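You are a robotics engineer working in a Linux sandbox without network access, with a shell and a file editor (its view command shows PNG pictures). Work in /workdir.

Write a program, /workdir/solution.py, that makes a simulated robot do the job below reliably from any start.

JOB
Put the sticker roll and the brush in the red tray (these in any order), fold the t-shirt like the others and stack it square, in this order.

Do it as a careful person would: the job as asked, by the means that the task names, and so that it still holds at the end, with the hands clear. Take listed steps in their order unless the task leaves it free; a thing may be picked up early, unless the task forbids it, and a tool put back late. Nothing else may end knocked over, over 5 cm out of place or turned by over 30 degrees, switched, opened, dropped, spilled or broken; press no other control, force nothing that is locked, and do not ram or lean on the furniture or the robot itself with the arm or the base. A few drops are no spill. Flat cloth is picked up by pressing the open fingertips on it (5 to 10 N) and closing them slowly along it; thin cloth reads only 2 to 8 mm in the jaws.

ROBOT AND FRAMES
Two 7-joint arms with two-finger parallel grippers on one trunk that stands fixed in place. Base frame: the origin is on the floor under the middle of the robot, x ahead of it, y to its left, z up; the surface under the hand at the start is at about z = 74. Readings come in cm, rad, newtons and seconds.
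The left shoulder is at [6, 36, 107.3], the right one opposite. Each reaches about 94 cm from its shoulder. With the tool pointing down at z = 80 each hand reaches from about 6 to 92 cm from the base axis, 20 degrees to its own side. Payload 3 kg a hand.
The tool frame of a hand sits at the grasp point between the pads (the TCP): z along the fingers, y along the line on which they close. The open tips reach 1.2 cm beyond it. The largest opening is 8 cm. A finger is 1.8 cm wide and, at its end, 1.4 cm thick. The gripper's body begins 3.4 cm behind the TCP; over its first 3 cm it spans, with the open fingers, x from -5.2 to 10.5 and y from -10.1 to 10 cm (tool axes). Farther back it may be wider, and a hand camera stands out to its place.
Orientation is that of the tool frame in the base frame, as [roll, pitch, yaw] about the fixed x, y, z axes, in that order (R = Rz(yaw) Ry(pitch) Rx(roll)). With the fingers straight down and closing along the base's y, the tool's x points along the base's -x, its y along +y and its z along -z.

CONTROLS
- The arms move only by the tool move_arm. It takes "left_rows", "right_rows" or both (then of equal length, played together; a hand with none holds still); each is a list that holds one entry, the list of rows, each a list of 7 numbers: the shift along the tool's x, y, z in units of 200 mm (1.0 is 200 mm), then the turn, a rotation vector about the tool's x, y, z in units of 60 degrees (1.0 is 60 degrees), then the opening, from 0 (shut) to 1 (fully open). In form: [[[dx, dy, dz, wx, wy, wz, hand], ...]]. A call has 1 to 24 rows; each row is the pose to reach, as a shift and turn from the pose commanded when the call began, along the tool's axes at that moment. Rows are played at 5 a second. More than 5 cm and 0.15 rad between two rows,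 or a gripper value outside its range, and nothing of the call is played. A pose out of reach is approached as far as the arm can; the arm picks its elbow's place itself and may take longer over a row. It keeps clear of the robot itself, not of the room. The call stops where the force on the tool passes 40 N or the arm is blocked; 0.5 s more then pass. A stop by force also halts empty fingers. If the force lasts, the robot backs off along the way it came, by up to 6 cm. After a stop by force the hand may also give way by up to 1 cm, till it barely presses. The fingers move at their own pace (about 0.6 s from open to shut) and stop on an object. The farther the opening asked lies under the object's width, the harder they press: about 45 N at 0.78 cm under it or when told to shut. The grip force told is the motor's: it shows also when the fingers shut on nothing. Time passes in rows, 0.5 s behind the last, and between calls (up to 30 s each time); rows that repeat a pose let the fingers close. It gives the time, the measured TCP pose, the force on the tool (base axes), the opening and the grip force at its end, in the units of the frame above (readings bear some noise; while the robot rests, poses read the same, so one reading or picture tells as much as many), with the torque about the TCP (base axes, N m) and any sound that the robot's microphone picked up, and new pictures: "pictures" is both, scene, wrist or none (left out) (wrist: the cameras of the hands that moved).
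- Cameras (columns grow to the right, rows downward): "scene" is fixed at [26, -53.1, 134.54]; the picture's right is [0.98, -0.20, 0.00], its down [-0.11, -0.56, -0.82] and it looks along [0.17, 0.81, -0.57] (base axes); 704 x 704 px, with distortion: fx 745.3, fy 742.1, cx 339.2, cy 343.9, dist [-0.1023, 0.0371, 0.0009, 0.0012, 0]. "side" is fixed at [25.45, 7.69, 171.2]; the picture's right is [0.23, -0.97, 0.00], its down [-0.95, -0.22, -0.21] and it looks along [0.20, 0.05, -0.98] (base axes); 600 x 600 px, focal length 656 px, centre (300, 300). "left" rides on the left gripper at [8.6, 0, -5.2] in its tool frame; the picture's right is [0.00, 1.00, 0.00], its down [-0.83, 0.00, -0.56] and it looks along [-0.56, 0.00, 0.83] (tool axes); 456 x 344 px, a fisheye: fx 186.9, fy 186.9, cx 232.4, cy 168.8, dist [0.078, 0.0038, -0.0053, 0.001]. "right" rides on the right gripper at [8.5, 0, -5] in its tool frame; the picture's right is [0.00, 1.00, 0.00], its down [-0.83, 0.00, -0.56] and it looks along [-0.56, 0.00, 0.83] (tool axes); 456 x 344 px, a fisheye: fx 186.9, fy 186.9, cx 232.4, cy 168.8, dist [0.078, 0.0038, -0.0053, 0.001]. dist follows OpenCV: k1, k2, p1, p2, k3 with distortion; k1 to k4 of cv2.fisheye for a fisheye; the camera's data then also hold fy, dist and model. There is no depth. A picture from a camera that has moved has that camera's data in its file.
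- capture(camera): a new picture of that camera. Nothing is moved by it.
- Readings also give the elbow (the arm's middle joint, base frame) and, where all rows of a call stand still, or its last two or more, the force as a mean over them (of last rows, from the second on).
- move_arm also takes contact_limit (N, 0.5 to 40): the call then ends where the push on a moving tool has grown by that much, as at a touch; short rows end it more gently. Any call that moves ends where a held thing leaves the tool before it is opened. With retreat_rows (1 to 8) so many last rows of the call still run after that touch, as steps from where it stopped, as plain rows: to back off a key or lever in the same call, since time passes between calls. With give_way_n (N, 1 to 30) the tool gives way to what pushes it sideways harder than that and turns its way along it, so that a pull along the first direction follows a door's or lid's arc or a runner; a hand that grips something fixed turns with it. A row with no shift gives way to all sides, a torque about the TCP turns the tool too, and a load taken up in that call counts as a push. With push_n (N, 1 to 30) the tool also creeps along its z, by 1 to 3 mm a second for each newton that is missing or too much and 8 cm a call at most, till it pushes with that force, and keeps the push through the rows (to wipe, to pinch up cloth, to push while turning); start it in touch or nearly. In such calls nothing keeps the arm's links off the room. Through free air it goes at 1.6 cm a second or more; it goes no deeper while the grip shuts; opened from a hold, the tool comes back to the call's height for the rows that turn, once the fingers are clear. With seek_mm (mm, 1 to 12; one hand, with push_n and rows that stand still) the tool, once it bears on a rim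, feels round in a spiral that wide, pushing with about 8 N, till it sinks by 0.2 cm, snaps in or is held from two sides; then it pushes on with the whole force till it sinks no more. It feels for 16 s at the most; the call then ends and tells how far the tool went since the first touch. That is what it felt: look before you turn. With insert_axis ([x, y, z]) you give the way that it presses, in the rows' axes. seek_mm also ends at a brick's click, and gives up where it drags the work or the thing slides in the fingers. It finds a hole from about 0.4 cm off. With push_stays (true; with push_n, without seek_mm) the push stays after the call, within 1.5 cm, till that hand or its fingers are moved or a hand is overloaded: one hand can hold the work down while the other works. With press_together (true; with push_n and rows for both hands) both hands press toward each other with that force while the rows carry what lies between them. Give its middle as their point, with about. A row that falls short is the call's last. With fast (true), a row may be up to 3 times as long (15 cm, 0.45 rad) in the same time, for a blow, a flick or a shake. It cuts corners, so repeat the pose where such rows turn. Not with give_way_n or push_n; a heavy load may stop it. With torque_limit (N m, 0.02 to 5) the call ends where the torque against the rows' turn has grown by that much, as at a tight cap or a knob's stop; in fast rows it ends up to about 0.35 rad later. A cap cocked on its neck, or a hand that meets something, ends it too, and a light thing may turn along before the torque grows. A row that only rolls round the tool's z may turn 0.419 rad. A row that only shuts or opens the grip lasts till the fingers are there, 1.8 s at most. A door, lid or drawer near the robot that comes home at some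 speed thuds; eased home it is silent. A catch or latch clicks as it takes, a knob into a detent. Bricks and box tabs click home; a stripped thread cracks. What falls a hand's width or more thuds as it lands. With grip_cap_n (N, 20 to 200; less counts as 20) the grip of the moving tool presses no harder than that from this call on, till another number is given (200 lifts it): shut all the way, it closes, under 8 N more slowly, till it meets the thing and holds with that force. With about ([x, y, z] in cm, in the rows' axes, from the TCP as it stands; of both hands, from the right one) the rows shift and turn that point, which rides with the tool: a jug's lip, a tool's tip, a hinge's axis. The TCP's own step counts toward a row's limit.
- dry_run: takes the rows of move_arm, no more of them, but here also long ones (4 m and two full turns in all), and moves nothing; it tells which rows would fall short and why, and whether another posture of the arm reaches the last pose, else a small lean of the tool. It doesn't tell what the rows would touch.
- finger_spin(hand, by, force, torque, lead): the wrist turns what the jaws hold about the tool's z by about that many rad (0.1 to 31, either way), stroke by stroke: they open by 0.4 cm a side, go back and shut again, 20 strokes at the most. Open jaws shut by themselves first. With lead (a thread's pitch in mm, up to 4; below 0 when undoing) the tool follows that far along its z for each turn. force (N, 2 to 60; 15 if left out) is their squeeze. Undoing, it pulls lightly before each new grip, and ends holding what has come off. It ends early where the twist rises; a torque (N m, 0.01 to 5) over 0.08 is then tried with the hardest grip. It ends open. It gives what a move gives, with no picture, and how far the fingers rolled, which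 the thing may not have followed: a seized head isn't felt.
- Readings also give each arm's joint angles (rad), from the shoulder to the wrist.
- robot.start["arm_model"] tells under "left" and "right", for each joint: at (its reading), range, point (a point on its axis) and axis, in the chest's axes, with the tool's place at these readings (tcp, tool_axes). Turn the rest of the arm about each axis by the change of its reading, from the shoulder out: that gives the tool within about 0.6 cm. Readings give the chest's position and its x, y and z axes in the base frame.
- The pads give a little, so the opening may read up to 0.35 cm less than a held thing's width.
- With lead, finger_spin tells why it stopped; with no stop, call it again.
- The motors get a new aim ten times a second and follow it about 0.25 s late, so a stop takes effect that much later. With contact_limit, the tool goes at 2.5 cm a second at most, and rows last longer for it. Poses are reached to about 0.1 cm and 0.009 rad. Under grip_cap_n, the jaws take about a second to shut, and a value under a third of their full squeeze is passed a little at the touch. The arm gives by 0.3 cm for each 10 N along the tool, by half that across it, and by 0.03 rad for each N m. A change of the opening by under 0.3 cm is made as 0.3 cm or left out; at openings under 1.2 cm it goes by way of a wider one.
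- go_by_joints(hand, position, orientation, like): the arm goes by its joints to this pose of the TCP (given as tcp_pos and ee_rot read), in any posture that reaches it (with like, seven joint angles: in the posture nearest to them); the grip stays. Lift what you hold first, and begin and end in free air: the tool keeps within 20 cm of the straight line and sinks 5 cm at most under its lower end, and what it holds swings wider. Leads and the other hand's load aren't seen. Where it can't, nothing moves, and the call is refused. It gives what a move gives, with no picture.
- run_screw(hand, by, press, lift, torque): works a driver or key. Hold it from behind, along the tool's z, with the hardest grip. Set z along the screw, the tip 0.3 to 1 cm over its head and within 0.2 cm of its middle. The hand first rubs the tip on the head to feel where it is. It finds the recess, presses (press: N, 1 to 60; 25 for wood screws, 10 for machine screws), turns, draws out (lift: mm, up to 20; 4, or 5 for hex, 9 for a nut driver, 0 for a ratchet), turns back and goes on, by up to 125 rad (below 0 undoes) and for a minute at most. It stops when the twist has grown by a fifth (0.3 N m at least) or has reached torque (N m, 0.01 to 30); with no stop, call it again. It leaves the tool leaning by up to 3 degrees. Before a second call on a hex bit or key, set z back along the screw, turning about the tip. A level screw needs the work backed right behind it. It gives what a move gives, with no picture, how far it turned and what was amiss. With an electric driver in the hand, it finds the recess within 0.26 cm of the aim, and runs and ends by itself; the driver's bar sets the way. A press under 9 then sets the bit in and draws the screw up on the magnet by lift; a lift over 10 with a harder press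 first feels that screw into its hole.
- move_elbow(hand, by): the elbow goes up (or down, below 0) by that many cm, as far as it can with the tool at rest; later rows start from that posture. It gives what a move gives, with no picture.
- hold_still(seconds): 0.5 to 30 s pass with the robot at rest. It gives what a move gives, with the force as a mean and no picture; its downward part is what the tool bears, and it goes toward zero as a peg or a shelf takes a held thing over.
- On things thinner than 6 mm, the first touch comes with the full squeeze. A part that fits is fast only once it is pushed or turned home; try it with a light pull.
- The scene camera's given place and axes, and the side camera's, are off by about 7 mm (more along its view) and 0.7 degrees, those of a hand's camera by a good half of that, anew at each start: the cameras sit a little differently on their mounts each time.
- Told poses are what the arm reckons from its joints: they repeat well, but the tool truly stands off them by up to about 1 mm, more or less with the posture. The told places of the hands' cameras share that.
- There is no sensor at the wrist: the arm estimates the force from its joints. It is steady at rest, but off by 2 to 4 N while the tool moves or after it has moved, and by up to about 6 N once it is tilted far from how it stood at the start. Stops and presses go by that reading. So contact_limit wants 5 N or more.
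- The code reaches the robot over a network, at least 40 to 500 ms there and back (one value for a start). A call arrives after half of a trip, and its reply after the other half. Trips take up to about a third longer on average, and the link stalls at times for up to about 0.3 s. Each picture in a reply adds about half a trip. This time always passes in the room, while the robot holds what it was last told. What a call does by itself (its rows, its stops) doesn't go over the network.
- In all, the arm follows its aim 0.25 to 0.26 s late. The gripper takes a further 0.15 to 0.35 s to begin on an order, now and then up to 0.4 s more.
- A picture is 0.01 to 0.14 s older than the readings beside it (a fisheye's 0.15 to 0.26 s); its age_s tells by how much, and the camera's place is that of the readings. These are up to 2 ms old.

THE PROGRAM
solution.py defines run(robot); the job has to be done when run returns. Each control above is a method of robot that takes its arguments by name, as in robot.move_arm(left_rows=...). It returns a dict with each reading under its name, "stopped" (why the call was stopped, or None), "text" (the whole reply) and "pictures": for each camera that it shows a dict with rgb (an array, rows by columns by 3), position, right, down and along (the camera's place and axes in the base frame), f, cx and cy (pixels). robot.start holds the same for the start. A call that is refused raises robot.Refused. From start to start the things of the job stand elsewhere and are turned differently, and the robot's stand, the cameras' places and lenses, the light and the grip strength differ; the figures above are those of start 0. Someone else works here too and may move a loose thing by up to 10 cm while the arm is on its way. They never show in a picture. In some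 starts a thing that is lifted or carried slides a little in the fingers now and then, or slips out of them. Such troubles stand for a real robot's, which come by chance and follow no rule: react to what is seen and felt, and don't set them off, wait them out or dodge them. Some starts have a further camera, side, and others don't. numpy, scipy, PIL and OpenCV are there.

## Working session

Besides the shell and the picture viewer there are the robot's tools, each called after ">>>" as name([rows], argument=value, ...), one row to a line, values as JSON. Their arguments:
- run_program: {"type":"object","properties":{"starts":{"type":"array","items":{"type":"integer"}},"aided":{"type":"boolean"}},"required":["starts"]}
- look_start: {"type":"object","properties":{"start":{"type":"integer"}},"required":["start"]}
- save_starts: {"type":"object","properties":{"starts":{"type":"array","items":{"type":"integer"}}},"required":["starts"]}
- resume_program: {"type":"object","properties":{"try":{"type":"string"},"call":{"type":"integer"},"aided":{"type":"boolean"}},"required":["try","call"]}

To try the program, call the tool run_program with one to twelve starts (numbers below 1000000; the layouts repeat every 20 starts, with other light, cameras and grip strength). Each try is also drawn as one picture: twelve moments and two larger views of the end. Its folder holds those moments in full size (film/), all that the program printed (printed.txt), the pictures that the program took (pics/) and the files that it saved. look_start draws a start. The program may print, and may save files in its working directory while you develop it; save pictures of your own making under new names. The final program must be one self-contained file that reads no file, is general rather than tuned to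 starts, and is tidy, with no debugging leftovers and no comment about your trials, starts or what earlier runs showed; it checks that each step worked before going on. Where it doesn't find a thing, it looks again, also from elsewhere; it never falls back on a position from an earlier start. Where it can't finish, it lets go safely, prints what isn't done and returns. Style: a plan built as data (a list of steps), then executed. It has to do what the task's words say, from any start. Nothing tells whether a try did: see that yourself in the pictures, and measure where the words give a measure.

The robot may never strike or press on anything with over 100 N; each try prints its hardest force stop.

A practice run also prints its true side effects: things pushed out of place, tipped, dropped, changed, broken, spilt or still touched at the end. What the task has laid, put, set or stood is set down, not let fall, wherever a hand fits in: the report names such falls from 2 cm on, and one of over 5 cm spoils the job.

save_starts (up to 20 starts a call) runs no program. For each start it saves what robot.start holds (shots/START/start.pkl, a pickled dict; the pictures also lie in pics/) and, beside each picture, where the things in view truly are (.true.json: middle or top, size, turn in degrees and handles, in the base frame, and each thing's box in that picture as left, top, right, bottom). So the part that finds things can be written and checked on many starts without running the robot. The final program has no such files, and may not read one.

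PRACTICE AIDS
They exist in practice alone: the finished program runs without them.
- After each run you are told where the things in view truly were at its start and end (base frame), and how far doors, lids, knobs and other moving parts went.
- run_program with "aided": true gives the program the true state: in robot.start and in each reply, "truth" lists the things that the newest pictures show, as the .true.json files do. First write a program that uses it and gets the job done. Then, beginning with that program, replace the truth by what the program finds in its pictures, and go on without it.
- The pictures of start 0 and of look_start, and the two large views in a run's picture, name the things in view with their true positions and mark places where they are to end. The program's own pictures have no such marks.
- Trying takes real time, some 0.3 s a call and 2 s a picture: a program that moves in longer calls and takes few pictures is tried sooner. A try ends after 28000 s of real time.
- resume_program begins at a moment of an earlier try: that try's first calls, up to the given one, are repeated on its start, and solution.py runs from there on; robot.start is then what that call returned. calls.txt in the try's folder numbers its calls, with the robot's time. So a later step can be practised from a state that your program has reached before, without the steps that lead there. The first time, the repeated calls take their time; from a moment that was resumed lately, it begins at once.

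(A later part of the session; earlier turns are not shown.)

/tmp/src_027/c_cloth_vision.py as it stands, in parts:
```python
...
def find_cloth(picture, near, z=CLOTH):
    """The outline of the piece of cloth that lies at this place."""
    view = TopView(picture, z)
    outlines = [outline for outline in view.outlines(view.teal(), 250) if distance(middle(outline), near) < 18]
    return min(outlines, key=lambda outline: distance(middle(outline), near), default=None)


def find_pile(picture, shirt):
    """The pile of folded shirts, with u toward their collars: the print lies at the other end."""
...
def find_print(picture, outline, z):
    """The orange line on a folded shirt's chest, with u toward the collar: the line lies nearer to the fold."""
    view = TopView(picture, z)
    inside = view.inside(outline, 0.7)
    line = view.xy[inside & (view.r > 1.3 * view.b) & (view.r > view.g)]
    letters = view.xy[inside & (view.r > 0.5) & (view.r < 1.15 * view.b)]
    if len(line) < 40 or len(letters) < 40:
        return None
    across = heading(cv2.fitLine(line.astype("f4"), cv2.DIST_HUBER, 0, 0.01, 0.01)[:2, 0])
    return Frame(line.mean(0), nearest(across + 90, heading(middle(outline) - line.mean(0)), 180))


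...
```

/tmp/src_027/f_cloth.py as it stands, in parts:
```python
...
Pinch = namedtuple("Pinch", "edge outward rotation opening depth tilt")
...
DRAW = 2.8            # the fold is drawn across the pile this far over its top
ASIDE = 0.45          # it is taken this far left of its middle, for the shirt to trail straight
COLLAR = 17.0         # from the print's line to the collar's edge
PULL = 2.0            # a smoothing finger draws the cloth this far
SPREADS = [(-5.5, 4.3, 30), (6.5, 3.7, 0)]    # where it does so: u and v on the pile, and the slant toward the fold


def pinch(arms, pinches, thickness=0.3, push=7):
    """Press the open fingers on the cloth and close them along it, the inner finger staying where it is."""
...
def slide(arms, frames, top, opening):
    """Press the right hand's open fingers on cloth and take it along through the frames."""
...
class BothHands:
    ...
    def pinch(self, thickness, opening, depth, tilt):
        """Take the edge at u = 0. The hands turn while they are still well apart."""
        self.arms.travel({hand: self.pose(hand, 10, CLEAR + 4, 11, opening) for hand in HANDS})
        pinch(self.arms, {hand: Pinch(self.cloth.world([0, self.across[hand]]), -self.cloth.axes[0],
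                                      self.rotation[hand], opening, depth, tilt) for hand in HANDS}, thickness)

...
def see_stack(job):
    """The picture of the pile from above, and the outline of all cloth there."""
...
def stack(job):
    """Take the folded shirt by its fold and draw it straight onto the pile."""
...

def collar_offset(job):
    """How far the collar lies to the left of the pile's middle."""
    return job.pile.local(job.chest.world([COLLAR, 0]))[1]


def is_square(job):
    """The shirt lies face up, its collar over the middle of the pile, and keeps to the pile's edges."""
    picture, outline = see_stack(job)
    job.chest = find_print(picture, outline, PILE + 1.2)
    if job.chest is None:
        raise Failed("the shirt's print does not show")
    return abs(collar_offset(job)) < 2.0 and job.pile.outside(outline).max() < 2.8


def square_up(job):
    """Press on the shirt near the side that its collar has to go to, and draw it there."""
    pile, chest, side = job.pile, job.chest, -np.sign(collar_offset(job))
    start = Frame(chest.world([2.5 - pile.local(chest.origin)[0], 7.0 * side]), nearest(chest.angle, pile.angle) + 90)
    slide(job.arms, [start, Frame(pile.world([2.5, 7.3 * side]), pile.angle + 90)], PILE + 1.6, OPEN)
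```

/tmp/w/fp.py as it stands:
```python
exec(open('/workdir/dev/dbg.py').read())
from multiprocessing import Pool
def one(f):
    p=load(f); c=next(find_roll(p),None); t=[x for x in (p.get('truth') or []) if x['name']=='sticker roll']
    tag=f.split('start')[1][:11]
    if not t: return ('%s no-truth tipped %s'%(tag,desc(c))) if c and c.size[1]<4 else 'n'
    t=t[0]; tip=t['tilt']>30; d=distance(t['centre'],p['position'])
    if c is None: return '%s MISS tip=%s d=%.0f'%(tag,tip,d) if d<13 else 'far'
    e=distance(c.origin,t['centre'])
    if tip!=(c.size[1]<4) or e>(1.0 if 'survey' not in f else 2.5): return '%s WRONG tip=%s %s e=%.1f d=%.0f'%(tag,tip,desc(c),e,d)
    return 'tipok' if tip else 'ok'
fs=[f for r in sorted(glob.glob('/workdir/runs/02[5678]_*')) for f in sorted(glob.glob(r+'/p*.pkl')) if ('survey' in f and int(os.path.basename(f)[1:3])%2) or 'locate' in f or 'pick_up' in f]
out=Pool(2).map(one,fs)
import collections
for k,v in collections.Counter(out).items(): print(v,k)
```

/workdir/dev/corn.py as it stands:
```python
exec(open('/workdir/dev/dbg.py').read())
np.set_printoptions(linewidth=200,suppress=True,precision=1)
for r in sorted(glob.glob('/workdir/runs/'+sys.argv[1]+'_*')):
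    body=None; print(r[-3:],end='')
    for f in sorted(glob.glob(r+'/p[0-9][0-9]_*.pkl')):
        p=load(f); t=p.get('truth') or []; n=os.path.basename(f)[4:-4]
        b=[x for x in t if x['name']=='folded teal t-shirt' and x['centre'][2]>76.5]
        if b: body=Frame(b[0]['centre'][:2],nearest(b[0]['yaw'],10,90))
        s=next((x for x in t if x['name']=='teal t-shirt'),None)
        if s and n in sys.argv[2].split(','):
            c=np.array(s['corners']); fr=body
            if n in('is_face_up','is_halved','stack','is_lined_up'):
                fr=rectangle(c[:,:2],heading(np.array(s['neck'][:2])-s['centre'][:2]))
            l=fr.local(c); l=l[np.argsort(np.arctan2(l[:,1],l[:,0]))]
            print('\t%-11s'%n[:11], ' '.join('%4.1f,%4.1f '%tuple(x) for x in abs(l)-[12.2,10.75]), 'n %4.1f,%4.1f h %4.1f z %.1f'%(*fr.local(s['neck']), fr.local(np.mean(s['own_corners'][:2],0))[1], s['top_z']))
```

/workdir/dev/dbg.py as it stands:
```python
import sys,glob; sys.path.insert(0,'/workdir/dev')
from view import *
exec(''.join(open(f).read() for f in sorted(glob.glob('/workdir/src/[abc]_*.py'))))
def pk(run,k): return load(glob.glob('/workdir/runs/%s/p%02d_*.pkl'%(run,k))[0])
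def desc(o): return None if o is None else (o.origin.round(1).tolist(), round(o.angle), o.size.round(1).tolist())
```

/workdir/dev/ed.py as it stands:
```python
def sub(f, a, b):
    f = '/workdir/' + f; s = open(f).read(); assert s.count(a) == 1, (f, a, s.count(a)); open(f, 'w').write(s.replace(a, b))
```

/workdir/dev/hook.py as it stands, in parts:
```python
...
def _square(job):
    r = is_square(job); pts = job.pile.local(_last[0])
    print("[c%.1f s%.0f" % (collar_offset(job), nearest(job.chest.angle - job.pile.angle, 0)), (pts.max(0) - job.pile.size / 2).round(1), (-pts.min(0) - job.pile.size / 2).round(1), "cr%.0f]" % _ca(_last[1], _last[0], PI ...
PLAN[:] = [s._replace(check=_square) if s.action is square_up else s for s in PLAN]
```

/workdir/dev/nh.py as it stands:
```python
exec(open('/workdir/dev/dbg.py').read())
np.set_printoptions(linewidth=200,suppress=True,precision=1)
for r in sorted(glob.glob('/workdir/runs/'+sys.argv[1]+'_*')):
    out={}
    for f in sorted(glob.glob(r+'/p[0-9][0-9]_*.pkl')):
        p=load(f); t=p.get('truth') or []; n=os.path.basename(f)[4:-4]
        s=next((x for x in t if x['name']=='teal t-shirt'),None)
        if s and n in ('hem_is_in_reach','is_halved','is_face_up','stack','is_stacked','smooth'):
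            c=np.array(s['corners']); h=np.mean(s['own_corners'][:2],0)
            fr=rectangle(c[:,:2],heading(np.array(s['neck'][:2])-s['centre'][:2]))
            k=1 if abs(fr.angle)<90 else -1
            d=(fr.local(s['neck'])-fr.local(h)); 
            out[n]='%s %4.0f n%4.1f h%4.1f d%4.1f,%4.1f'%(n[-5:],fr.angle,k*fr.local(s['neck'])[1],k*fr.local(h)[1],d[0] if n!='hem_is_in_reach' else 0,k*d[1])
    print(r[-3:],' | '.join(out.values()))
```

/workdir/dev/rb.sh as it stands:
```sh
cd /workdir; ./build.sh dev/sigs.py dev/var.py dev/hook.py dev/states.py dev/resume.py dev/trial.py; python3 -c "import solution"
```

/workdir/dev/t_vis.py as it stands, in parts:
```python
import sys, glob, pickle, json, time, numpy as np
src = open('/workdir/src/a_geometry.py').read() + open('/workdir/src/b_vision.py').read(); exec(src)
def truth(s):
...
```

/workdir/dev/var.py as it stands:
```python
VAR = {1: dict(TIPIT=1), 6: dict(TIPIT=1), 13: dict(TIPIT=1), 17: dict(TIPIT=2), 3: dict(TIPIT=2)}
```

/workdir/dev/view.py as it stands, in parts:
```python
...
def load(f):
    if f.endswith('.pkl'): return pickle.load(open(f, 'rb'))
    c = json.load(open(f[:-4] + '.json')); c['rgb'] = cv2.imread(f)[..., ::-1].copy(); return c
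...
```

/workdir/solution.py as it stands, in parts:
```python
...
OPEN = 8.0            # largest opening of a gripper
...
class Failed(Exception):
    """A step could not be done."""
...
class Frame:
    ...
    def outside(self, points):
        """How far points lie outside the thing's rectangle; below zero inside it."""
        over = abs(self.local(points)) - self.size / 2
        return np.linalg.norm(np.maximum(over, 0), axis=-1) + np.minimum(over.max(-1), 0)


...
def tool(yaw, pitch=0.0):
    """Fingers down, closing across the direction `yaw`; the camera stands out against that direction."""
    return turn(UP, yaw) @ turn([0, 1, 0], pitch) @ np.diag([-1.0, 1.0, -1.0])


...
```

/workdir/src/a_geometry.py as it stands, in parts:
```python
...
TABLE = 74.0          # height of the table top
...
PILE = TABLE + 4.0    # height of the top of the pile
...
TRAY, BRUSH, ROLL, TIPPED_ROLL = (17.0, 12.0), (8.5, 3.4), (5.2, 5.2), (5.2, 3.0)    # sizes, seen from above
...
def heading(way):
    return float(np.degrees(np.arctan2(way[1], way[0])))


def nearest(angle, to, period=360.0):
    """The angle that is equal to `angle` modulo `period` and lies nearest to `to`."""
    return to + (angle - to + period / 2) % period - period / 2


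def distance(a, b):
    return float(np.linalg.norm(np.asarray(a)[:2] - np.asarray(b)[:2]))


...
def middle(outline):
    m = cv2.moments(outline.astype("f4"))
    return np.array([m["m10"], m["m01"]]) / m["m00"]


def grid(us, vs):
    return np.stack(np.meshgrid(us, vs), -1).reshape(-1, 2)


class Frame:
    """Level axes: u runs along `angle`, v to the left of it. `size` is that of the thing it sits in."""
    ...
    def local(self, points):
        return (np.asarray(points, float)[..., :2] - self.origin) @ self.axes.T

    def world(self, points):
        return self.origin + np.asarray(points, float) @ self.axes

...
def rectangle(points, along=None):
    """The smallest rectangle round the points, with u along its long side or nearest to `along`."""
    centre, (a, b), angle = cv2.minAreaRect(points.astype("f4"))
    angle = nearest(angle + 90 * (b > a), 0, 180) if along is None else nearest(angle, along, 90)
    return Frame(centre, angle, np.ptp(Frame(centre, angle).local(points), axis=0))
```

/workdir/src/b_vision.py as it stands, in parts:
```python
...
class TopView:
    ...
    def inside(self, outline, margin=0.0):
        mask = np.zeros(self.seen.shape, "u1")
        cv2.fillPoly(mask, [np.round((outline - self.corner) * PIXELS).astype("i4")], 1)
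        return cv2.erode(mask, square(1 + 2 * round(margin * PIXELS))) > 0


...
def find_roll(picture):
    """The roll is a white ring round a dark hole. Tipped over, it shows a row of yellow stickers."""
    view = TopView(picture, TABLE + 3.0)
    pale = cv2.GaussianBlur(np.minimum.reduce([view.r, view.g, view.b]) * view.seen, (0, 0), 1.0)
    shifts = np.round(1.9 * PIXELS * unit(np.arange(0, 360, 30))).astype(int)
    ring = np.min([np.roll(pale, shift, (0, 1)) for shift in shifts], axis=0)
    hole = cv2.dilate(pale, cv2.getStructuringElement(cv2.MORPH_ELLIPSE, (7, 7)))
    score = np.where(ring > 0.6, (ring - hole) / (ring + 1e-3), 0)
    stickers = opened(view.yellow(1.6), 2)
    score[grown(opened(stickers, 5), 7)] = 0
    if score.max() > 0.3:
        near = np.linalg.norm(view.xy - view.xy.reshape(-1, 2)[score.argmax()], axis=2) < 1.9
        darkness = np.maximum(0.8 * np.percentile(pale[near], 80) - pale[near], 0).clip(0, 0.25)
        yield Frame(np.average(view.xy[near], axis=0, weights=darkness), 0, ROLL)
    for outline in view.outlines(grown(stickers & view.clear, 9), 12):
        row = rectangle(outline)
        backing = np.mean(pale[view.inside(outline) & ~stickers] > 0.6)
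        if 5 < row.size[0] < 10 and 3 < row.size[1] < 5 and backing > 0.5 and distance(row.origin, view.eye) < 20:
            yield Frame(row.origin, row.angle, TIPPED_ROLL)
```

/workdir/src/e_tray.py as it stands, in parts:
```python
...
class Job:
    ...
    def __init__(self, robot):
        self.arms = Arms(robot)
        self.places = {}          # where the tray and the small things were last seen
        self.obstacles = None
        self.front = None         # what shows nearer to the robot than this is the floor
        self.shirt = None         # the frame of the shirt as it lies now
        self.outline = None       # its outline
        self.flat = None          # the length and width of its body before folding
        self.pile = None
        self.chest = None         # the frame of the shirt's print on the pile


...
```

```bash
cd /workdir; python3 - <<'E'
import sys; sys.path.insert(0,'/workdir/dev')
from ed import sub
B='src/b_vision.py'
sub(B, '''        row = rectangle(outline)
        backing = np.mean(pale[view.inside(outline) & ~stickers] > 0.6)
        if 5 < row.size[0] < 10 and 3 < row.size[1] < 5 and backing > 0.5 and distance(row.origin, view.eye) < 20:
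            yield Frame(row.origin, row.angle, TIPPED_ROLL)
''', '''        inside = view.inside(outline)
        row = Frame(middle(outline), long_axis(view.xy[inside & stickers]), TIPPED_ROLL)
        length, width = np.ptp(row.local(view.xy[inside & stickers]), axis=0)
        on_white = np.mean(pale[inside & ~stickers] > 0.5) > 0.4
        if 3.3 < length < 8 and 1.7 < width < 3.3 and on_white and distance(row.origin, view.eye) < 20:
            yield row
''')
sub('src/a_geometry.py', '''def grid(us, vs):''', '''def long_axis(points):
    return heading(cv2.fitLine(points.astype("f4"), cv2.DIST_HUBER, 0, 0.01, 0.01)[:2, 0])


def grid(us, vs):''')
sub('src/c_cloth_vision.py', '''    across = heading(cv2.fitLine(line.astype("f4"), cv2.DIST_HUBER, 0, 0.01, 0.01)[:2, 0])
    return Frame(line.mean(0), nearest(across + 90, ''', '''    return Frame(line.mean(0), nearest(long_axis(line) + 90, ''')
E
sed -i "s/    return 'tipok' if tip else 'ok'/    if tip and abs(nearest(c.angle-t['yaw'],0,180))>10: return '%s ANG %s %s d=%.0f'%(tag,desc(c),t['yaw'],d)\n    return 'tipok' if tip else 'ok'/" /tmp/w/fp.py; python3 /tmp/w/fp.py | cut -c1-200 | tail -50
```

```text
319 n
1 191/p09_pic no-truth tipped ([49.1, 17.6], 53, [5.2, 3.0])
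1 192/p09_pic no-truth tipped ([51.7, 14.4], -11, [5.2, 3.0])
1 211/p09_pic no-truth tipped ([49.3, 18.3], 48, [5.2, 3.0])
272 ok
44 far
1 220/p09_pic WRONG tip=False ([51.1, 22.9], -11, [5.2, 3.0]) e=4.3 d=19
1 231/p09_pic WRONG tip=False ([49.4, 18.2], 44, [5.2, 3.0]) e=3.6 d=17
28 tipok
1 243/p12_pic WRONG tip=False ([61.2, 17.6], -39, [5.2, 3.0]) e=4.1 d=16
1 251/p09_pic WRONG tip=False ([48.5, 18.0], 45, [5.2, 3.0]) e=4.0 d=17
1 252/p09_pic WRONG tip=False ([51.5, 14.3], -10, [5.2, 3.0]) e=3.6 d=17
1 253/p14_loc MISS tip=True d=12
1 253/p22_loc WRONG tip=True ([32.2, 25.7], -54, [5.2, 3.0]) e=1.1 d=12
1 253/p25_loc WRONG tip=True ([34.4, 25.3], -57, [5.2, 3.0]) e=1.2 d=18
1 253/p29_loc WRONG tip=True ([32.2, 25.6], -54, [5.2, 3.0]) e=1.1 d=12
1 253/p32_loc WRONG tip=True ([34.4, 25.4], -57, [5.2, 3.0]) e=1.2 d=18
1 253/p36_loc WRONG tip=True ([32.3, 25.6], -54, [5.2, 3.0]) e=1.0 d=12
1 253/p39_loc WRONG tip=True ([34.4, 25.4], -58, [5.2, 3.0]) e=1.1 d=18
```

```bash
cd /workdir; python3 - <<'E'
import sys; sys.path.insert(0,'/workdir/dev')
from ed import sub
sub('src/b_vision.py', '''        if 3.3 < length < 8 and 1.7 < width < 3.3 and on_white and distance(row.origin, view.eye) < 20:
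''', '''        from_above = distance(row.origin, view.eye) < 0.7 * (view.eye[2] - TABLE)
        if 3.3 < length < 8 and 1.7 < width < 3.3 and on_white and from_above:
''')
E
python3 /tmp/w/fp.py | cut -c1-200 | tail -50; python3 dev/corn.py 028 _square,is_square; python3 dev/nh.py 028
```

```text
322 n
272 ok
49 far
28 tipok
1 253/p14_loc MISS tip=True d=12
1 253/p22_loc WRONG tip=True ([32.2, 25.7], -54, [5.2, 3.0]) e=1.1 d=12
1 253/p25_loc WRONG tip=True ([34.4, 25.3], -57, [5.2, 3.0]) e=1.2 d=18
1 253/p29_loc WRONG tip=True ([32.2, 25.6], -54, [5.2, 3.0]) e=1.1 d=12
1 253/p32_loc WRONG tip=True ([34.4, 25.4], -57, [5.2, 3.0]) e=1.2 d=18
1 253/p36_loc WRONG tip=True ([32.3, 25.6], -54, [5.2, 3.0]) e=1.0 d=12
1 253/p39_loc WRONG tip=True ([34.4, 25.4], -58, [5.2, 3.0]) e=1.1 d=18
241	is_square   -0.5,-1.3  -0.0,-1.0  -1.2,-0.2  -0.6,-1.5  n 10.5,-2.2 h -0.8 z 81.2
243	is_square   -1.3,-1.1   0.0,-1.2  -1.6, 0.4  -0.3,-2.1  n 11.4, 0.3 h  1.1 z 80.9
244	is_square    0.1,-0.7  -1.4, 0.7  -0.5,-1.2  -0.6,-0.9  n 11.1,-0.8 h -1.0 z 80.7
246	is_square   -0.9,-1.7  -0.1,-0.4  -0.3, 0.0  -0.6,-0.9  n 11.3, 0.3 h -0.5 z 81.2
248	is_square   -1.1,-1.3  -0.0,-2.2  -1.0,-0.1  -0.4,-1.2  n 11.1, 1.0 h  1.8 z 80.7
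249	is_square   -2.2,-0.8   0.9,-0.6   0.7,-0.9  -2.1,-1.7  n 12.1,-2.3 h -0.9 z 81.2
	is_square   -2.5,-0.9   1.0,-0.7   0.4,-0.3  -1.7,-1.6  n 12.0,-0.5 h -0.5 z 81.2
251	is_square   -1.1,-1.6   0.3,-3.0  -1.8, 1.4  -0.5,-0.7  n 11.2,-0.6 h  1.8 z 81.2
252	is_square    0.3,-1.4  -1.4, 0.2  -1.0,-0.4  -1.3,-1.0  n 11.3,-2.2 h -0.7 z 80.8
	is_square   -0.2,-1.3  -1.4,-0.2  -1.4, 0.5  -0.9,-0.7  n 11.1,-0.2 h  0.3 z 80.9
253	is_square   -0.9,-0.9  -0.8,-0.7  -0.6,-0.6  -0.2,-0.9  n 11.0, 0.7 h -0.3 z 80.7
255	is_square   -0.7,-0.8  -0.6,-1.2  -1.6, 0.5   0.4,-1.3  n 10.8, 1.1 h  0.8 z 80.8
256	is_square   -0.7,-0.7  -0.2,-1.0   0.1,-0.7  -1.4,-1.2  n 11.3,-2.1 h -0.4 z 81.1
257	is_square    0.2,-1.1  -1.9, 0.5  -1.0,-1.4  -1.1,-1.3  n 11.1,-2.3 h -1.6 z 80.8
241 reach    1 n-0.7 h 0.8 d 0.0,-1.5 | alved    1 n-0.5 h 0.6 d-2.3,-1.0 | ce_up -176 n 0.8 h 1.2 d 0.4,-0.4 | acked   -6 n-1.8 h-0.7 d-1.4,-1.2 | stack   -8 n-0.6 h-1.0 d 0.4, 0.5 | mooth   -5 n-2.5 h-1.2 d-1.5,-1.3
243 reach   -0 n 1.0 h-0.3 d 0.0, 1.2 | alved    2 n 0.1 h-0.3 d-1.8, 0.5 | ce_up  182 n 0.6 h-0.4 d 1.2, 1.0 | acked    3 n-0.7 h 0.3 d-0.4,-1.0 | stack   -2 n-0.8 h 0.2 d 1.1,-1.0 | mooth    2 n-0.5 h 0.2 d-0.3,-0.7
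244 reach   -1 n 0.4 h 0.0 d 0.0, 0.4 | alved   -0 n-0.2 h 0.1 d-1.9,-0.3 | ce_up -180 n-0.7 h-0.4 d 0.6,-0.3 | acked   19 n-0.0 h 0.1 d-0.1,-0.1 | stack   23 n 0.3 h 0.2 d 0.6, 0.1 | mooth   19 n 0.2 h-0.0 d-0.3, 0.2
246 reach    1 n-1.1 h 0.2 d 0.0,-1.3 | alved    1 n-0.1 h 1.4 d-1.8,-1.5 | ce_up -173 n-0.2 h 1.3 d 1.0,-1.5 | acked    1 n 0.1 h-0.8 d-1.0, 0.9 | stack    1 n-0.1 h-1.6 d 1.1, 1.5 | mooth    2 n 0.1 h-0.8 d-0.9, 0.8
248 reach    0 n-0.8 h-0.1 d 0.0,-0.7 | alved   -1 n-0.3 h-0.5 d-1.7, 0.2 | ce_up -181 n-1.3 h-2.8 d 2.4, 1.5 | acked    6 n-0.2 h 0.8 d-0.5,-1.0 | stack    6 n 0.4 h 1.9 d 2.0,-1.6 | mooth    5 n 0.0 h 0.8 d-0.5,-0.8
249 reach    1 n-1.1 h 0.0 d 0.0,-1.1 | alved   -1 n 0.0 h 0.5 d-1.8,-0.5 | ce_up -180 n-0.4 h-0.4 d 0.7, 0.0 | acked    7 n-1.8 h-0.6 d-0.7,-1.3 | stack    5 n 0.3 h 0.6 d 0.7,-0.2 | mooth    7 n-2.1 h-0.7 d-0.7,-1.4
251 reach    1 n-0.1 h 0.3 d 0.0,-0.4 | alved    1 n 0.2 h 0.1 d-2.2, 0.1 | ce_up  180 n 0.3 h-1.4 d 1.1, 1.7 | acked    4 n-2.1 h 1.2 d-0.5,-3.3 | stack    5 n-1.8 h 0.5 d 0.9,-2.3 | mooth   10 n-2.8 h-0.4 d-0.6,-2.4
252 reach    0 n 0.3 h 0.1 d 0.0, 0.3 | alved    0 n-0.2 h 0.1 d-2.1,-0.3 | ce_up  179 n-0.0 h-0.2 d 6.6, 0.1 | acked    0 n-1.6 h-0.3 d 0.1,-1.3 | stack    2 n-0.1 h 0.6 d 6.4,-0.6 | mooth   -3 n-1.8 h-0.3 d 0.0,-1.5
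253 reach   -1 n-0.8 h 0.4 d 0.0,-1.2 | alved   -1 n-0.5 h 0.6 d-1.8,-1.2 | ce_up -179 n-0.8 h 0.5 d 0.6,-1.3 | acked    8 n 0.6 h-0.1 d-0.6, 0.7 | stack   12 n 0.7 h-0.4 d 0.5, 1.2 | mooth   10 n 0.6 h-0.4 d-0.6, 1.0
255 reach    1 n-0.3 h-0.1 d 0.0,-0.3 | alved    1 n-0.4 h 0.2 d-1.8,-0.6 | ce_up  180 n 0.1 h 0.3 d 0.9,-0.2 | acked   -5 n-0.2 h-0.0 d-0.2,-0.1 | stack   -9 n 0.1 h-0.3 d 0.9, 0.4 | mooth   -5 n 0.3 h-0.0 d-0.5, 0.3
256 reach   -0 n 0.6 h 0.0 d 0.0, 0.5 | alved   -0 n-0.3 h-0.2 d-2.4,-0.2 | ce_up  181 n 1.6 h 1.0 d 4.0, 0.6 | acked   26 n-2.0 h-0.6 d-0.7,-1.4 | stack   31 n-1.8 h-1.0 d 2.1,-0.7 | mooth   27 n-2.2 h-0.6 d-0.9,-1.6
257 reach   -2 n 1.4 h-0.2 d 0.0, 1.6 | alved    0 n-0.1 h 0.2 d-1.4,-0.3 | ce_up -179 n-0.2 h 0.2 d 2.1,-0.4 | acked   21 n-0.6 h-0.1 d 0.3,-0.4 | stack   27 n-0.8 h-1.1 d 1.7, 0.3 | mooth   22 n-1.4 h-0.6 d 0.3,-0.8
```

```bash
cd /workdir; cat > /tmp/w/mid.py <<'E'
exec(open('/workdir/dev/dbg.py').read())
rows=[]
for r in sorted(glob.glob('/workdir/runs/02[78]_*')):
    g=lambda n:[load(f) for f in sorted(glob.glob(r+'/p[0-9][0-9]_'+n+'.pkl'))]
    pp=g('see_pile')[-1]; pile=find_pile(pp,(200,0))
    body=None
    for f in sorted(glob.glob(r+'/p[0-9][0-9]_*.pkl')):
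        b=[x for x in load(f).get('truth') or [] if x['name']=='folded teal t-shirt' and x['centre'][2]>76.5]
        if b: body=Frame(b[0]['centre'][:2],nearest(b[0]['yaw'],10,90))
    q=(g('measure')+g('is_square'))[0]; o=find_cloth(q,pile.origin,PILE+1.2); ch=find_print(q,o,PILE+1.2)
    s=next(x for x in q['truth'] if x['name']=='teal t-shirt')
    u,v=pile.local(o).T; v=v[u>2]; c=pile.local(ch.world([17,0]))[1]; mid=(v.max()+v.min())/2
    n=body.local(s['neck'])[1]; h=body.local(np.mean(s['own_corners'][:2],0))[1]
    rows.append([int(r[-3:]),c,v.max()-pile.size[1]/2,-v.min()-pile.size[1]/2,mid,c-mid,n,h,n-h,body.local(pile.origin)[1],pile.angle-body.angle])
R=np.array(rows); print('start c L R mid c-mid | n h n-h | pile v, angle')
for r in R[np.argsort(R[:,5])]: print(' '.join('%6.1f'%x for x in r))
E
python3 /tmp/w/mid.py
```

```text
start c L R mid c-mid | n h n-h | pile v, angle
 249.0   -2.8   -0.3    1.3   -0.8   -2.0   -2.3   -0.9   -1.4   -0.3    2.0
 252.0   -2.6    0.2    1.6   -0.7   -1.9   -2.2   -0.7   -1.5    0.0   -0.2
 228.0   -1.2    1.3    0.5    0.4   -1.6   -1.2    1.3   -2.5   -0.1   -0.5
 241.0   -2.0    0.3    1.3   -0.5   -1.5   -2.2   -0.8   -1.4    0.1    0.5
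 251.0   -0.5    1.7   -0.3    1.0   -1.5   -0.6    1.8   -2.4   -0.1   -0.4
 224.0   -1.1    1.3    0.6    0.3   -1.4   -1.0    1.3   -2.4   -0.1   -0.0
 257.0   -2.0   -0.6    1.6   -1.1   -0.9   -2.3   -1.6   -0.8   -0.1    0.4
 256.0   -1.4   -0.3    1.2   -0.8   -0.6   -2.1   -0.4   -1.6   -0.0    0.6
 235.0    0.3    1.6   -0.1    0.9   -0.6    0.5    0.8   -0.3   -0.1    0.2
 244.0   -0.9   -0.4    0.8   -0.6   -0.3   -0.9   -1.0    0.2   -0.2   -0.0
 227.0    0.2    0.9   -0.0    0.5   -0.3    0.2    0.4   -0.2   -0.1    0.6
 243.0    0.1    0.8    0.2    0.3   -0.2    0.3    1.1   -0.8   -0.1    2.0
 255.0    0.9    1.0   -0.6    0.8    0.1    1.1    0.9    0.3    0.0    0.2
 222.0    0.8    0.9   -0.6    0.7    0.1    0.7    0.9   -0.2   -0.1   -0.5
 246.0    0.5    0.6    0.1    0.3    0.2    0.3   -0.5    0.8   -0.1   -0.1
 239.0    1.1    1.2   -0.6    0.9    0.2    0.8    0.6    0.2   -0.1   -0.6
 234.0    1.2    1.5   -0.5    1.0    0.2    1.3    1.2    0.1    0.0   -0.0
 253.0    1.0    0.6   -0.3    0.4    0.5    0.7   -0.3    1.0   -0.2   -0.5
 248.0    1.3    0.7   -0.5    0.6    0.7    0.8    1.6   -0.8    0.0   -0.2
 230.0    2.0    2.1   -0.4    1.2    0.8    1.9    0.9    1.0   -0.1    0.0
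 231.0    2.3    1.9   -0.6    1.3    1.0    1.9    2.4   -0.5   -0.1   -0.5
 220.0    2.2    1.3   -0.5    0.9    1.4    1.9    1.0    0.9   -0.2    0.0
 238.0    3.4    2.6   -0.6    1.6    1.8    3.5    3.2    0.2    0.0    0.6
 225.0    3.4    2.5   -0.6    1.5    1.9    3.1    2.3    0.8   -0.0    0.3
```

```bash
cd /workdir; python3 - <<'E'
import sys; sys.path.insert(0,'/workdir/dev')
from ed import sub
s=open('src/f_cloth.py').read()
i=s.index('def collar_offset(job):')
s=s[:i]+'''def is_square(job):
    """The shirt lies face up and keeps to the pile's edges, with its collar in the middle of the stack."""
    pile, (picture, outline) = job.pile, see_stack(job)
    chest = find_print(picture, outline, PILE + 1.2)
    if chest is None:
        raise Failed("the shirt's print does not show")
    u, v = pile.local(outline).T
    now, wanted = pile.local(chest.world([COLLAR, 0]))[1], (v[u > 2].max() + v[u > 2].min()) / 2
    job.collar = now, wanted
    return abs(now - wanted) < 1.2 and pile.outside(outline).max() < 2.8


def square_up(job):
    """Press on the shirt near the side that its collar has to go to, and turn it about the middle of its fold."""
    pile, (now, wanted) = job.pile, job.collar
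    side, fold = np.sign(wanted - now), pile.world([-pile.size[0] / 2, 0])
    turns = [Frame(fold, pile.angle + heading([pile.size[0], v])) for v in (now, wanted + SLACK * side)]
    slide(job.arms, [Frame(shirt.world([14.2, 7 * side]), shirt.angle + 90) for shirt in turns], PILE + 1.6, OPEN)
'''
open('src/f_cloth.py','w').write(s)
sub('src/f_cloth.py', "ASIDE = 0.45          #", "ASIDE = 0.5           #")
sub('src/f_cloth.py', "COLLAR = 17.0         # from the print's line to the collar's edge\n", "")
sub('src/f_cloth.py', "slant toward the fold\n", "slant toward the fold\nCOLLAR = 17.0         # from the print's line to the collar's edge\nSLACK = 0.8           # a collar that is drawn sideways lags by this much\n")
sub('src/e_tray.py', "        self.chest = None         # the frame of the shirt's print on the pile\n", "        self.collar = None        # how far left of the pile's middle the collar lies, and ought to lie\n")
sub('dev/hook.py', '''print("[c%.1f s%.0f" % (collar_offset(job), nearest(job.chest.angle - job.pile.angle, 0)),''', '''print("[c%.1f m%.1f" % job.collar,''')
E
echo "VAR = {}" > dev/var.py; ./build.sh dev/sigs.py dev/var.py dev/hook.py; cd /tmp/w/r; timeout 500 python3 /workdir/dev/fake2.py 5 2>&1 | tail -3 | cut -c1-250; cd /workdir; ./build.sh; python3 -m pyflakes solution.py 2>&1 | head; awk 'length>120' solution.py; wc -l solution.py; cp -r src /tmp/src_029
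```

```text
; 0.40/0.40 0.40/0.40 0.40/0.40 alved 0 [25.2 20.7]; 0.40/0.40 ce_up 180 [25.  20.8]; ed_up 10 [25.1 20.8]; 0.40 cr 0 cr 0 [c0.2 m-0.0 [-0.6 -0.6] [-0.7 -0.5] cr0] Not done: bring the hem within reach
== 5 time 366 [('roll', [-4.0, -0.1], 30), ('brush', [3.1, -0.1], 90)]
python3.13: No module named pyflakes
    """Where each hand takes what still lies beyond the fold line: the place in the shirt's frame and the edge's slant."""
    pinch(arms, {"right": Pinch(folded.world([0, ASIDE]), -folded.axes[0], tool(folded.angle + 90), 4.5, 3.4, 5)}, 0.9, push=8)
1196 solution.py
```

```bash
cd /workdir; python3 - <<'E'
import sys; sys.path.insert(0,'/workdir/dev')
from ed import sub
sub('src/f_cloth.py', '''"""Where each hand takes what still lies beyond the fold line: the place in the shirt's frame and the edge's slant."""''', '''"""Where each hand takes what still lies beyond the fold line: a place on the shirt and the edge's slant."""''')
sub('src/f_cloth.py', '''    pinch(arms, {"right": Pinch(folded.world([0, ASIDE]), -folded.axes[0], tool(folded.angle + 90), 4.5, 3.4, 5)}, 0.9, push=8)
''', '''    grip = Pinch(folded.world([0, ASIDE]), -folded.axes[0], tool(folded.angle + 90), 4.5, 3.4, 5)
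    pinch(arms, {"right": grip}, 0.9, push=8)
''')
E
./build.sh; awk 'length>120' solution.py; python3 - <<'E'
import ast,re,builtins
s=open('/workdir/solution.py').read(); t=ast.parse(s)
names=[]
for n in t.body:
    if isinstance(n,(ast.FunctionDef,ast.ClassDef)): names.append(n.name)
    if isinstance(n,ast.ClassDef): names+=[m.name for m in n.body if isinstance(m,ast.FunctionDef) and not m.name.startswith('__')]
    if isinstance(n,ast.Assign): names+=[x.id for x in ast.walk(n.targets[0]) if isinstance(x,ast.Name)]
print('unused',[n for n in names if len(re.findall(r'\b'+n+r'\b',s))<2])
stored={x.id for x in ast.walk(t) if isinstance(x,ast.Name) and isinstance(x.ctx,ast.Store)}|{a.arg for a in ast.walk(t) if isinstance(a,ast.arg)}|{x.name for x in ast.walk(t) if isinstance(x,(ast.FunctionDef,ast.ClassDef,ast.ExceptHandler))}|{(a.asname or a.name) for a in ast.walk(t) if isinstance(a,ast.alias)}
print('undefined',{x.id for x in ast.walk(t) if isinstance(x,ast.Name)}-stored-set(dir(builtins)))
E
grep -n "open(\|print(\|pickle\|truth" solution.py; cd /tmp/w/r; timeout 500 python3 /workdir/dev/fake2.py 2 2>&1 | tail -3 | cut -c1-250
```

```text
unused ['run']
undefined set()
348:def find_print(picture, outline, z):
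871:            chest = find_print(picture, outline, z)
1101:    chest = find_print(picture, outline, PILE + 1.2)
1145:            print(f"The {hand} hand could not be freed: {trouble}")
1149:        print(f"The hands could not be parted: {trouble}")
1184:            print(f"Trying to {step.name}: {trouble}")
1197:    print("Not done: " + "; ".join(step.name for step in undone) if undone else "Done")
Done
== 2 time 313 [('roll', [-4.0, -0.1], 30), ('brush', [3.1, -0.0], 90)]
```

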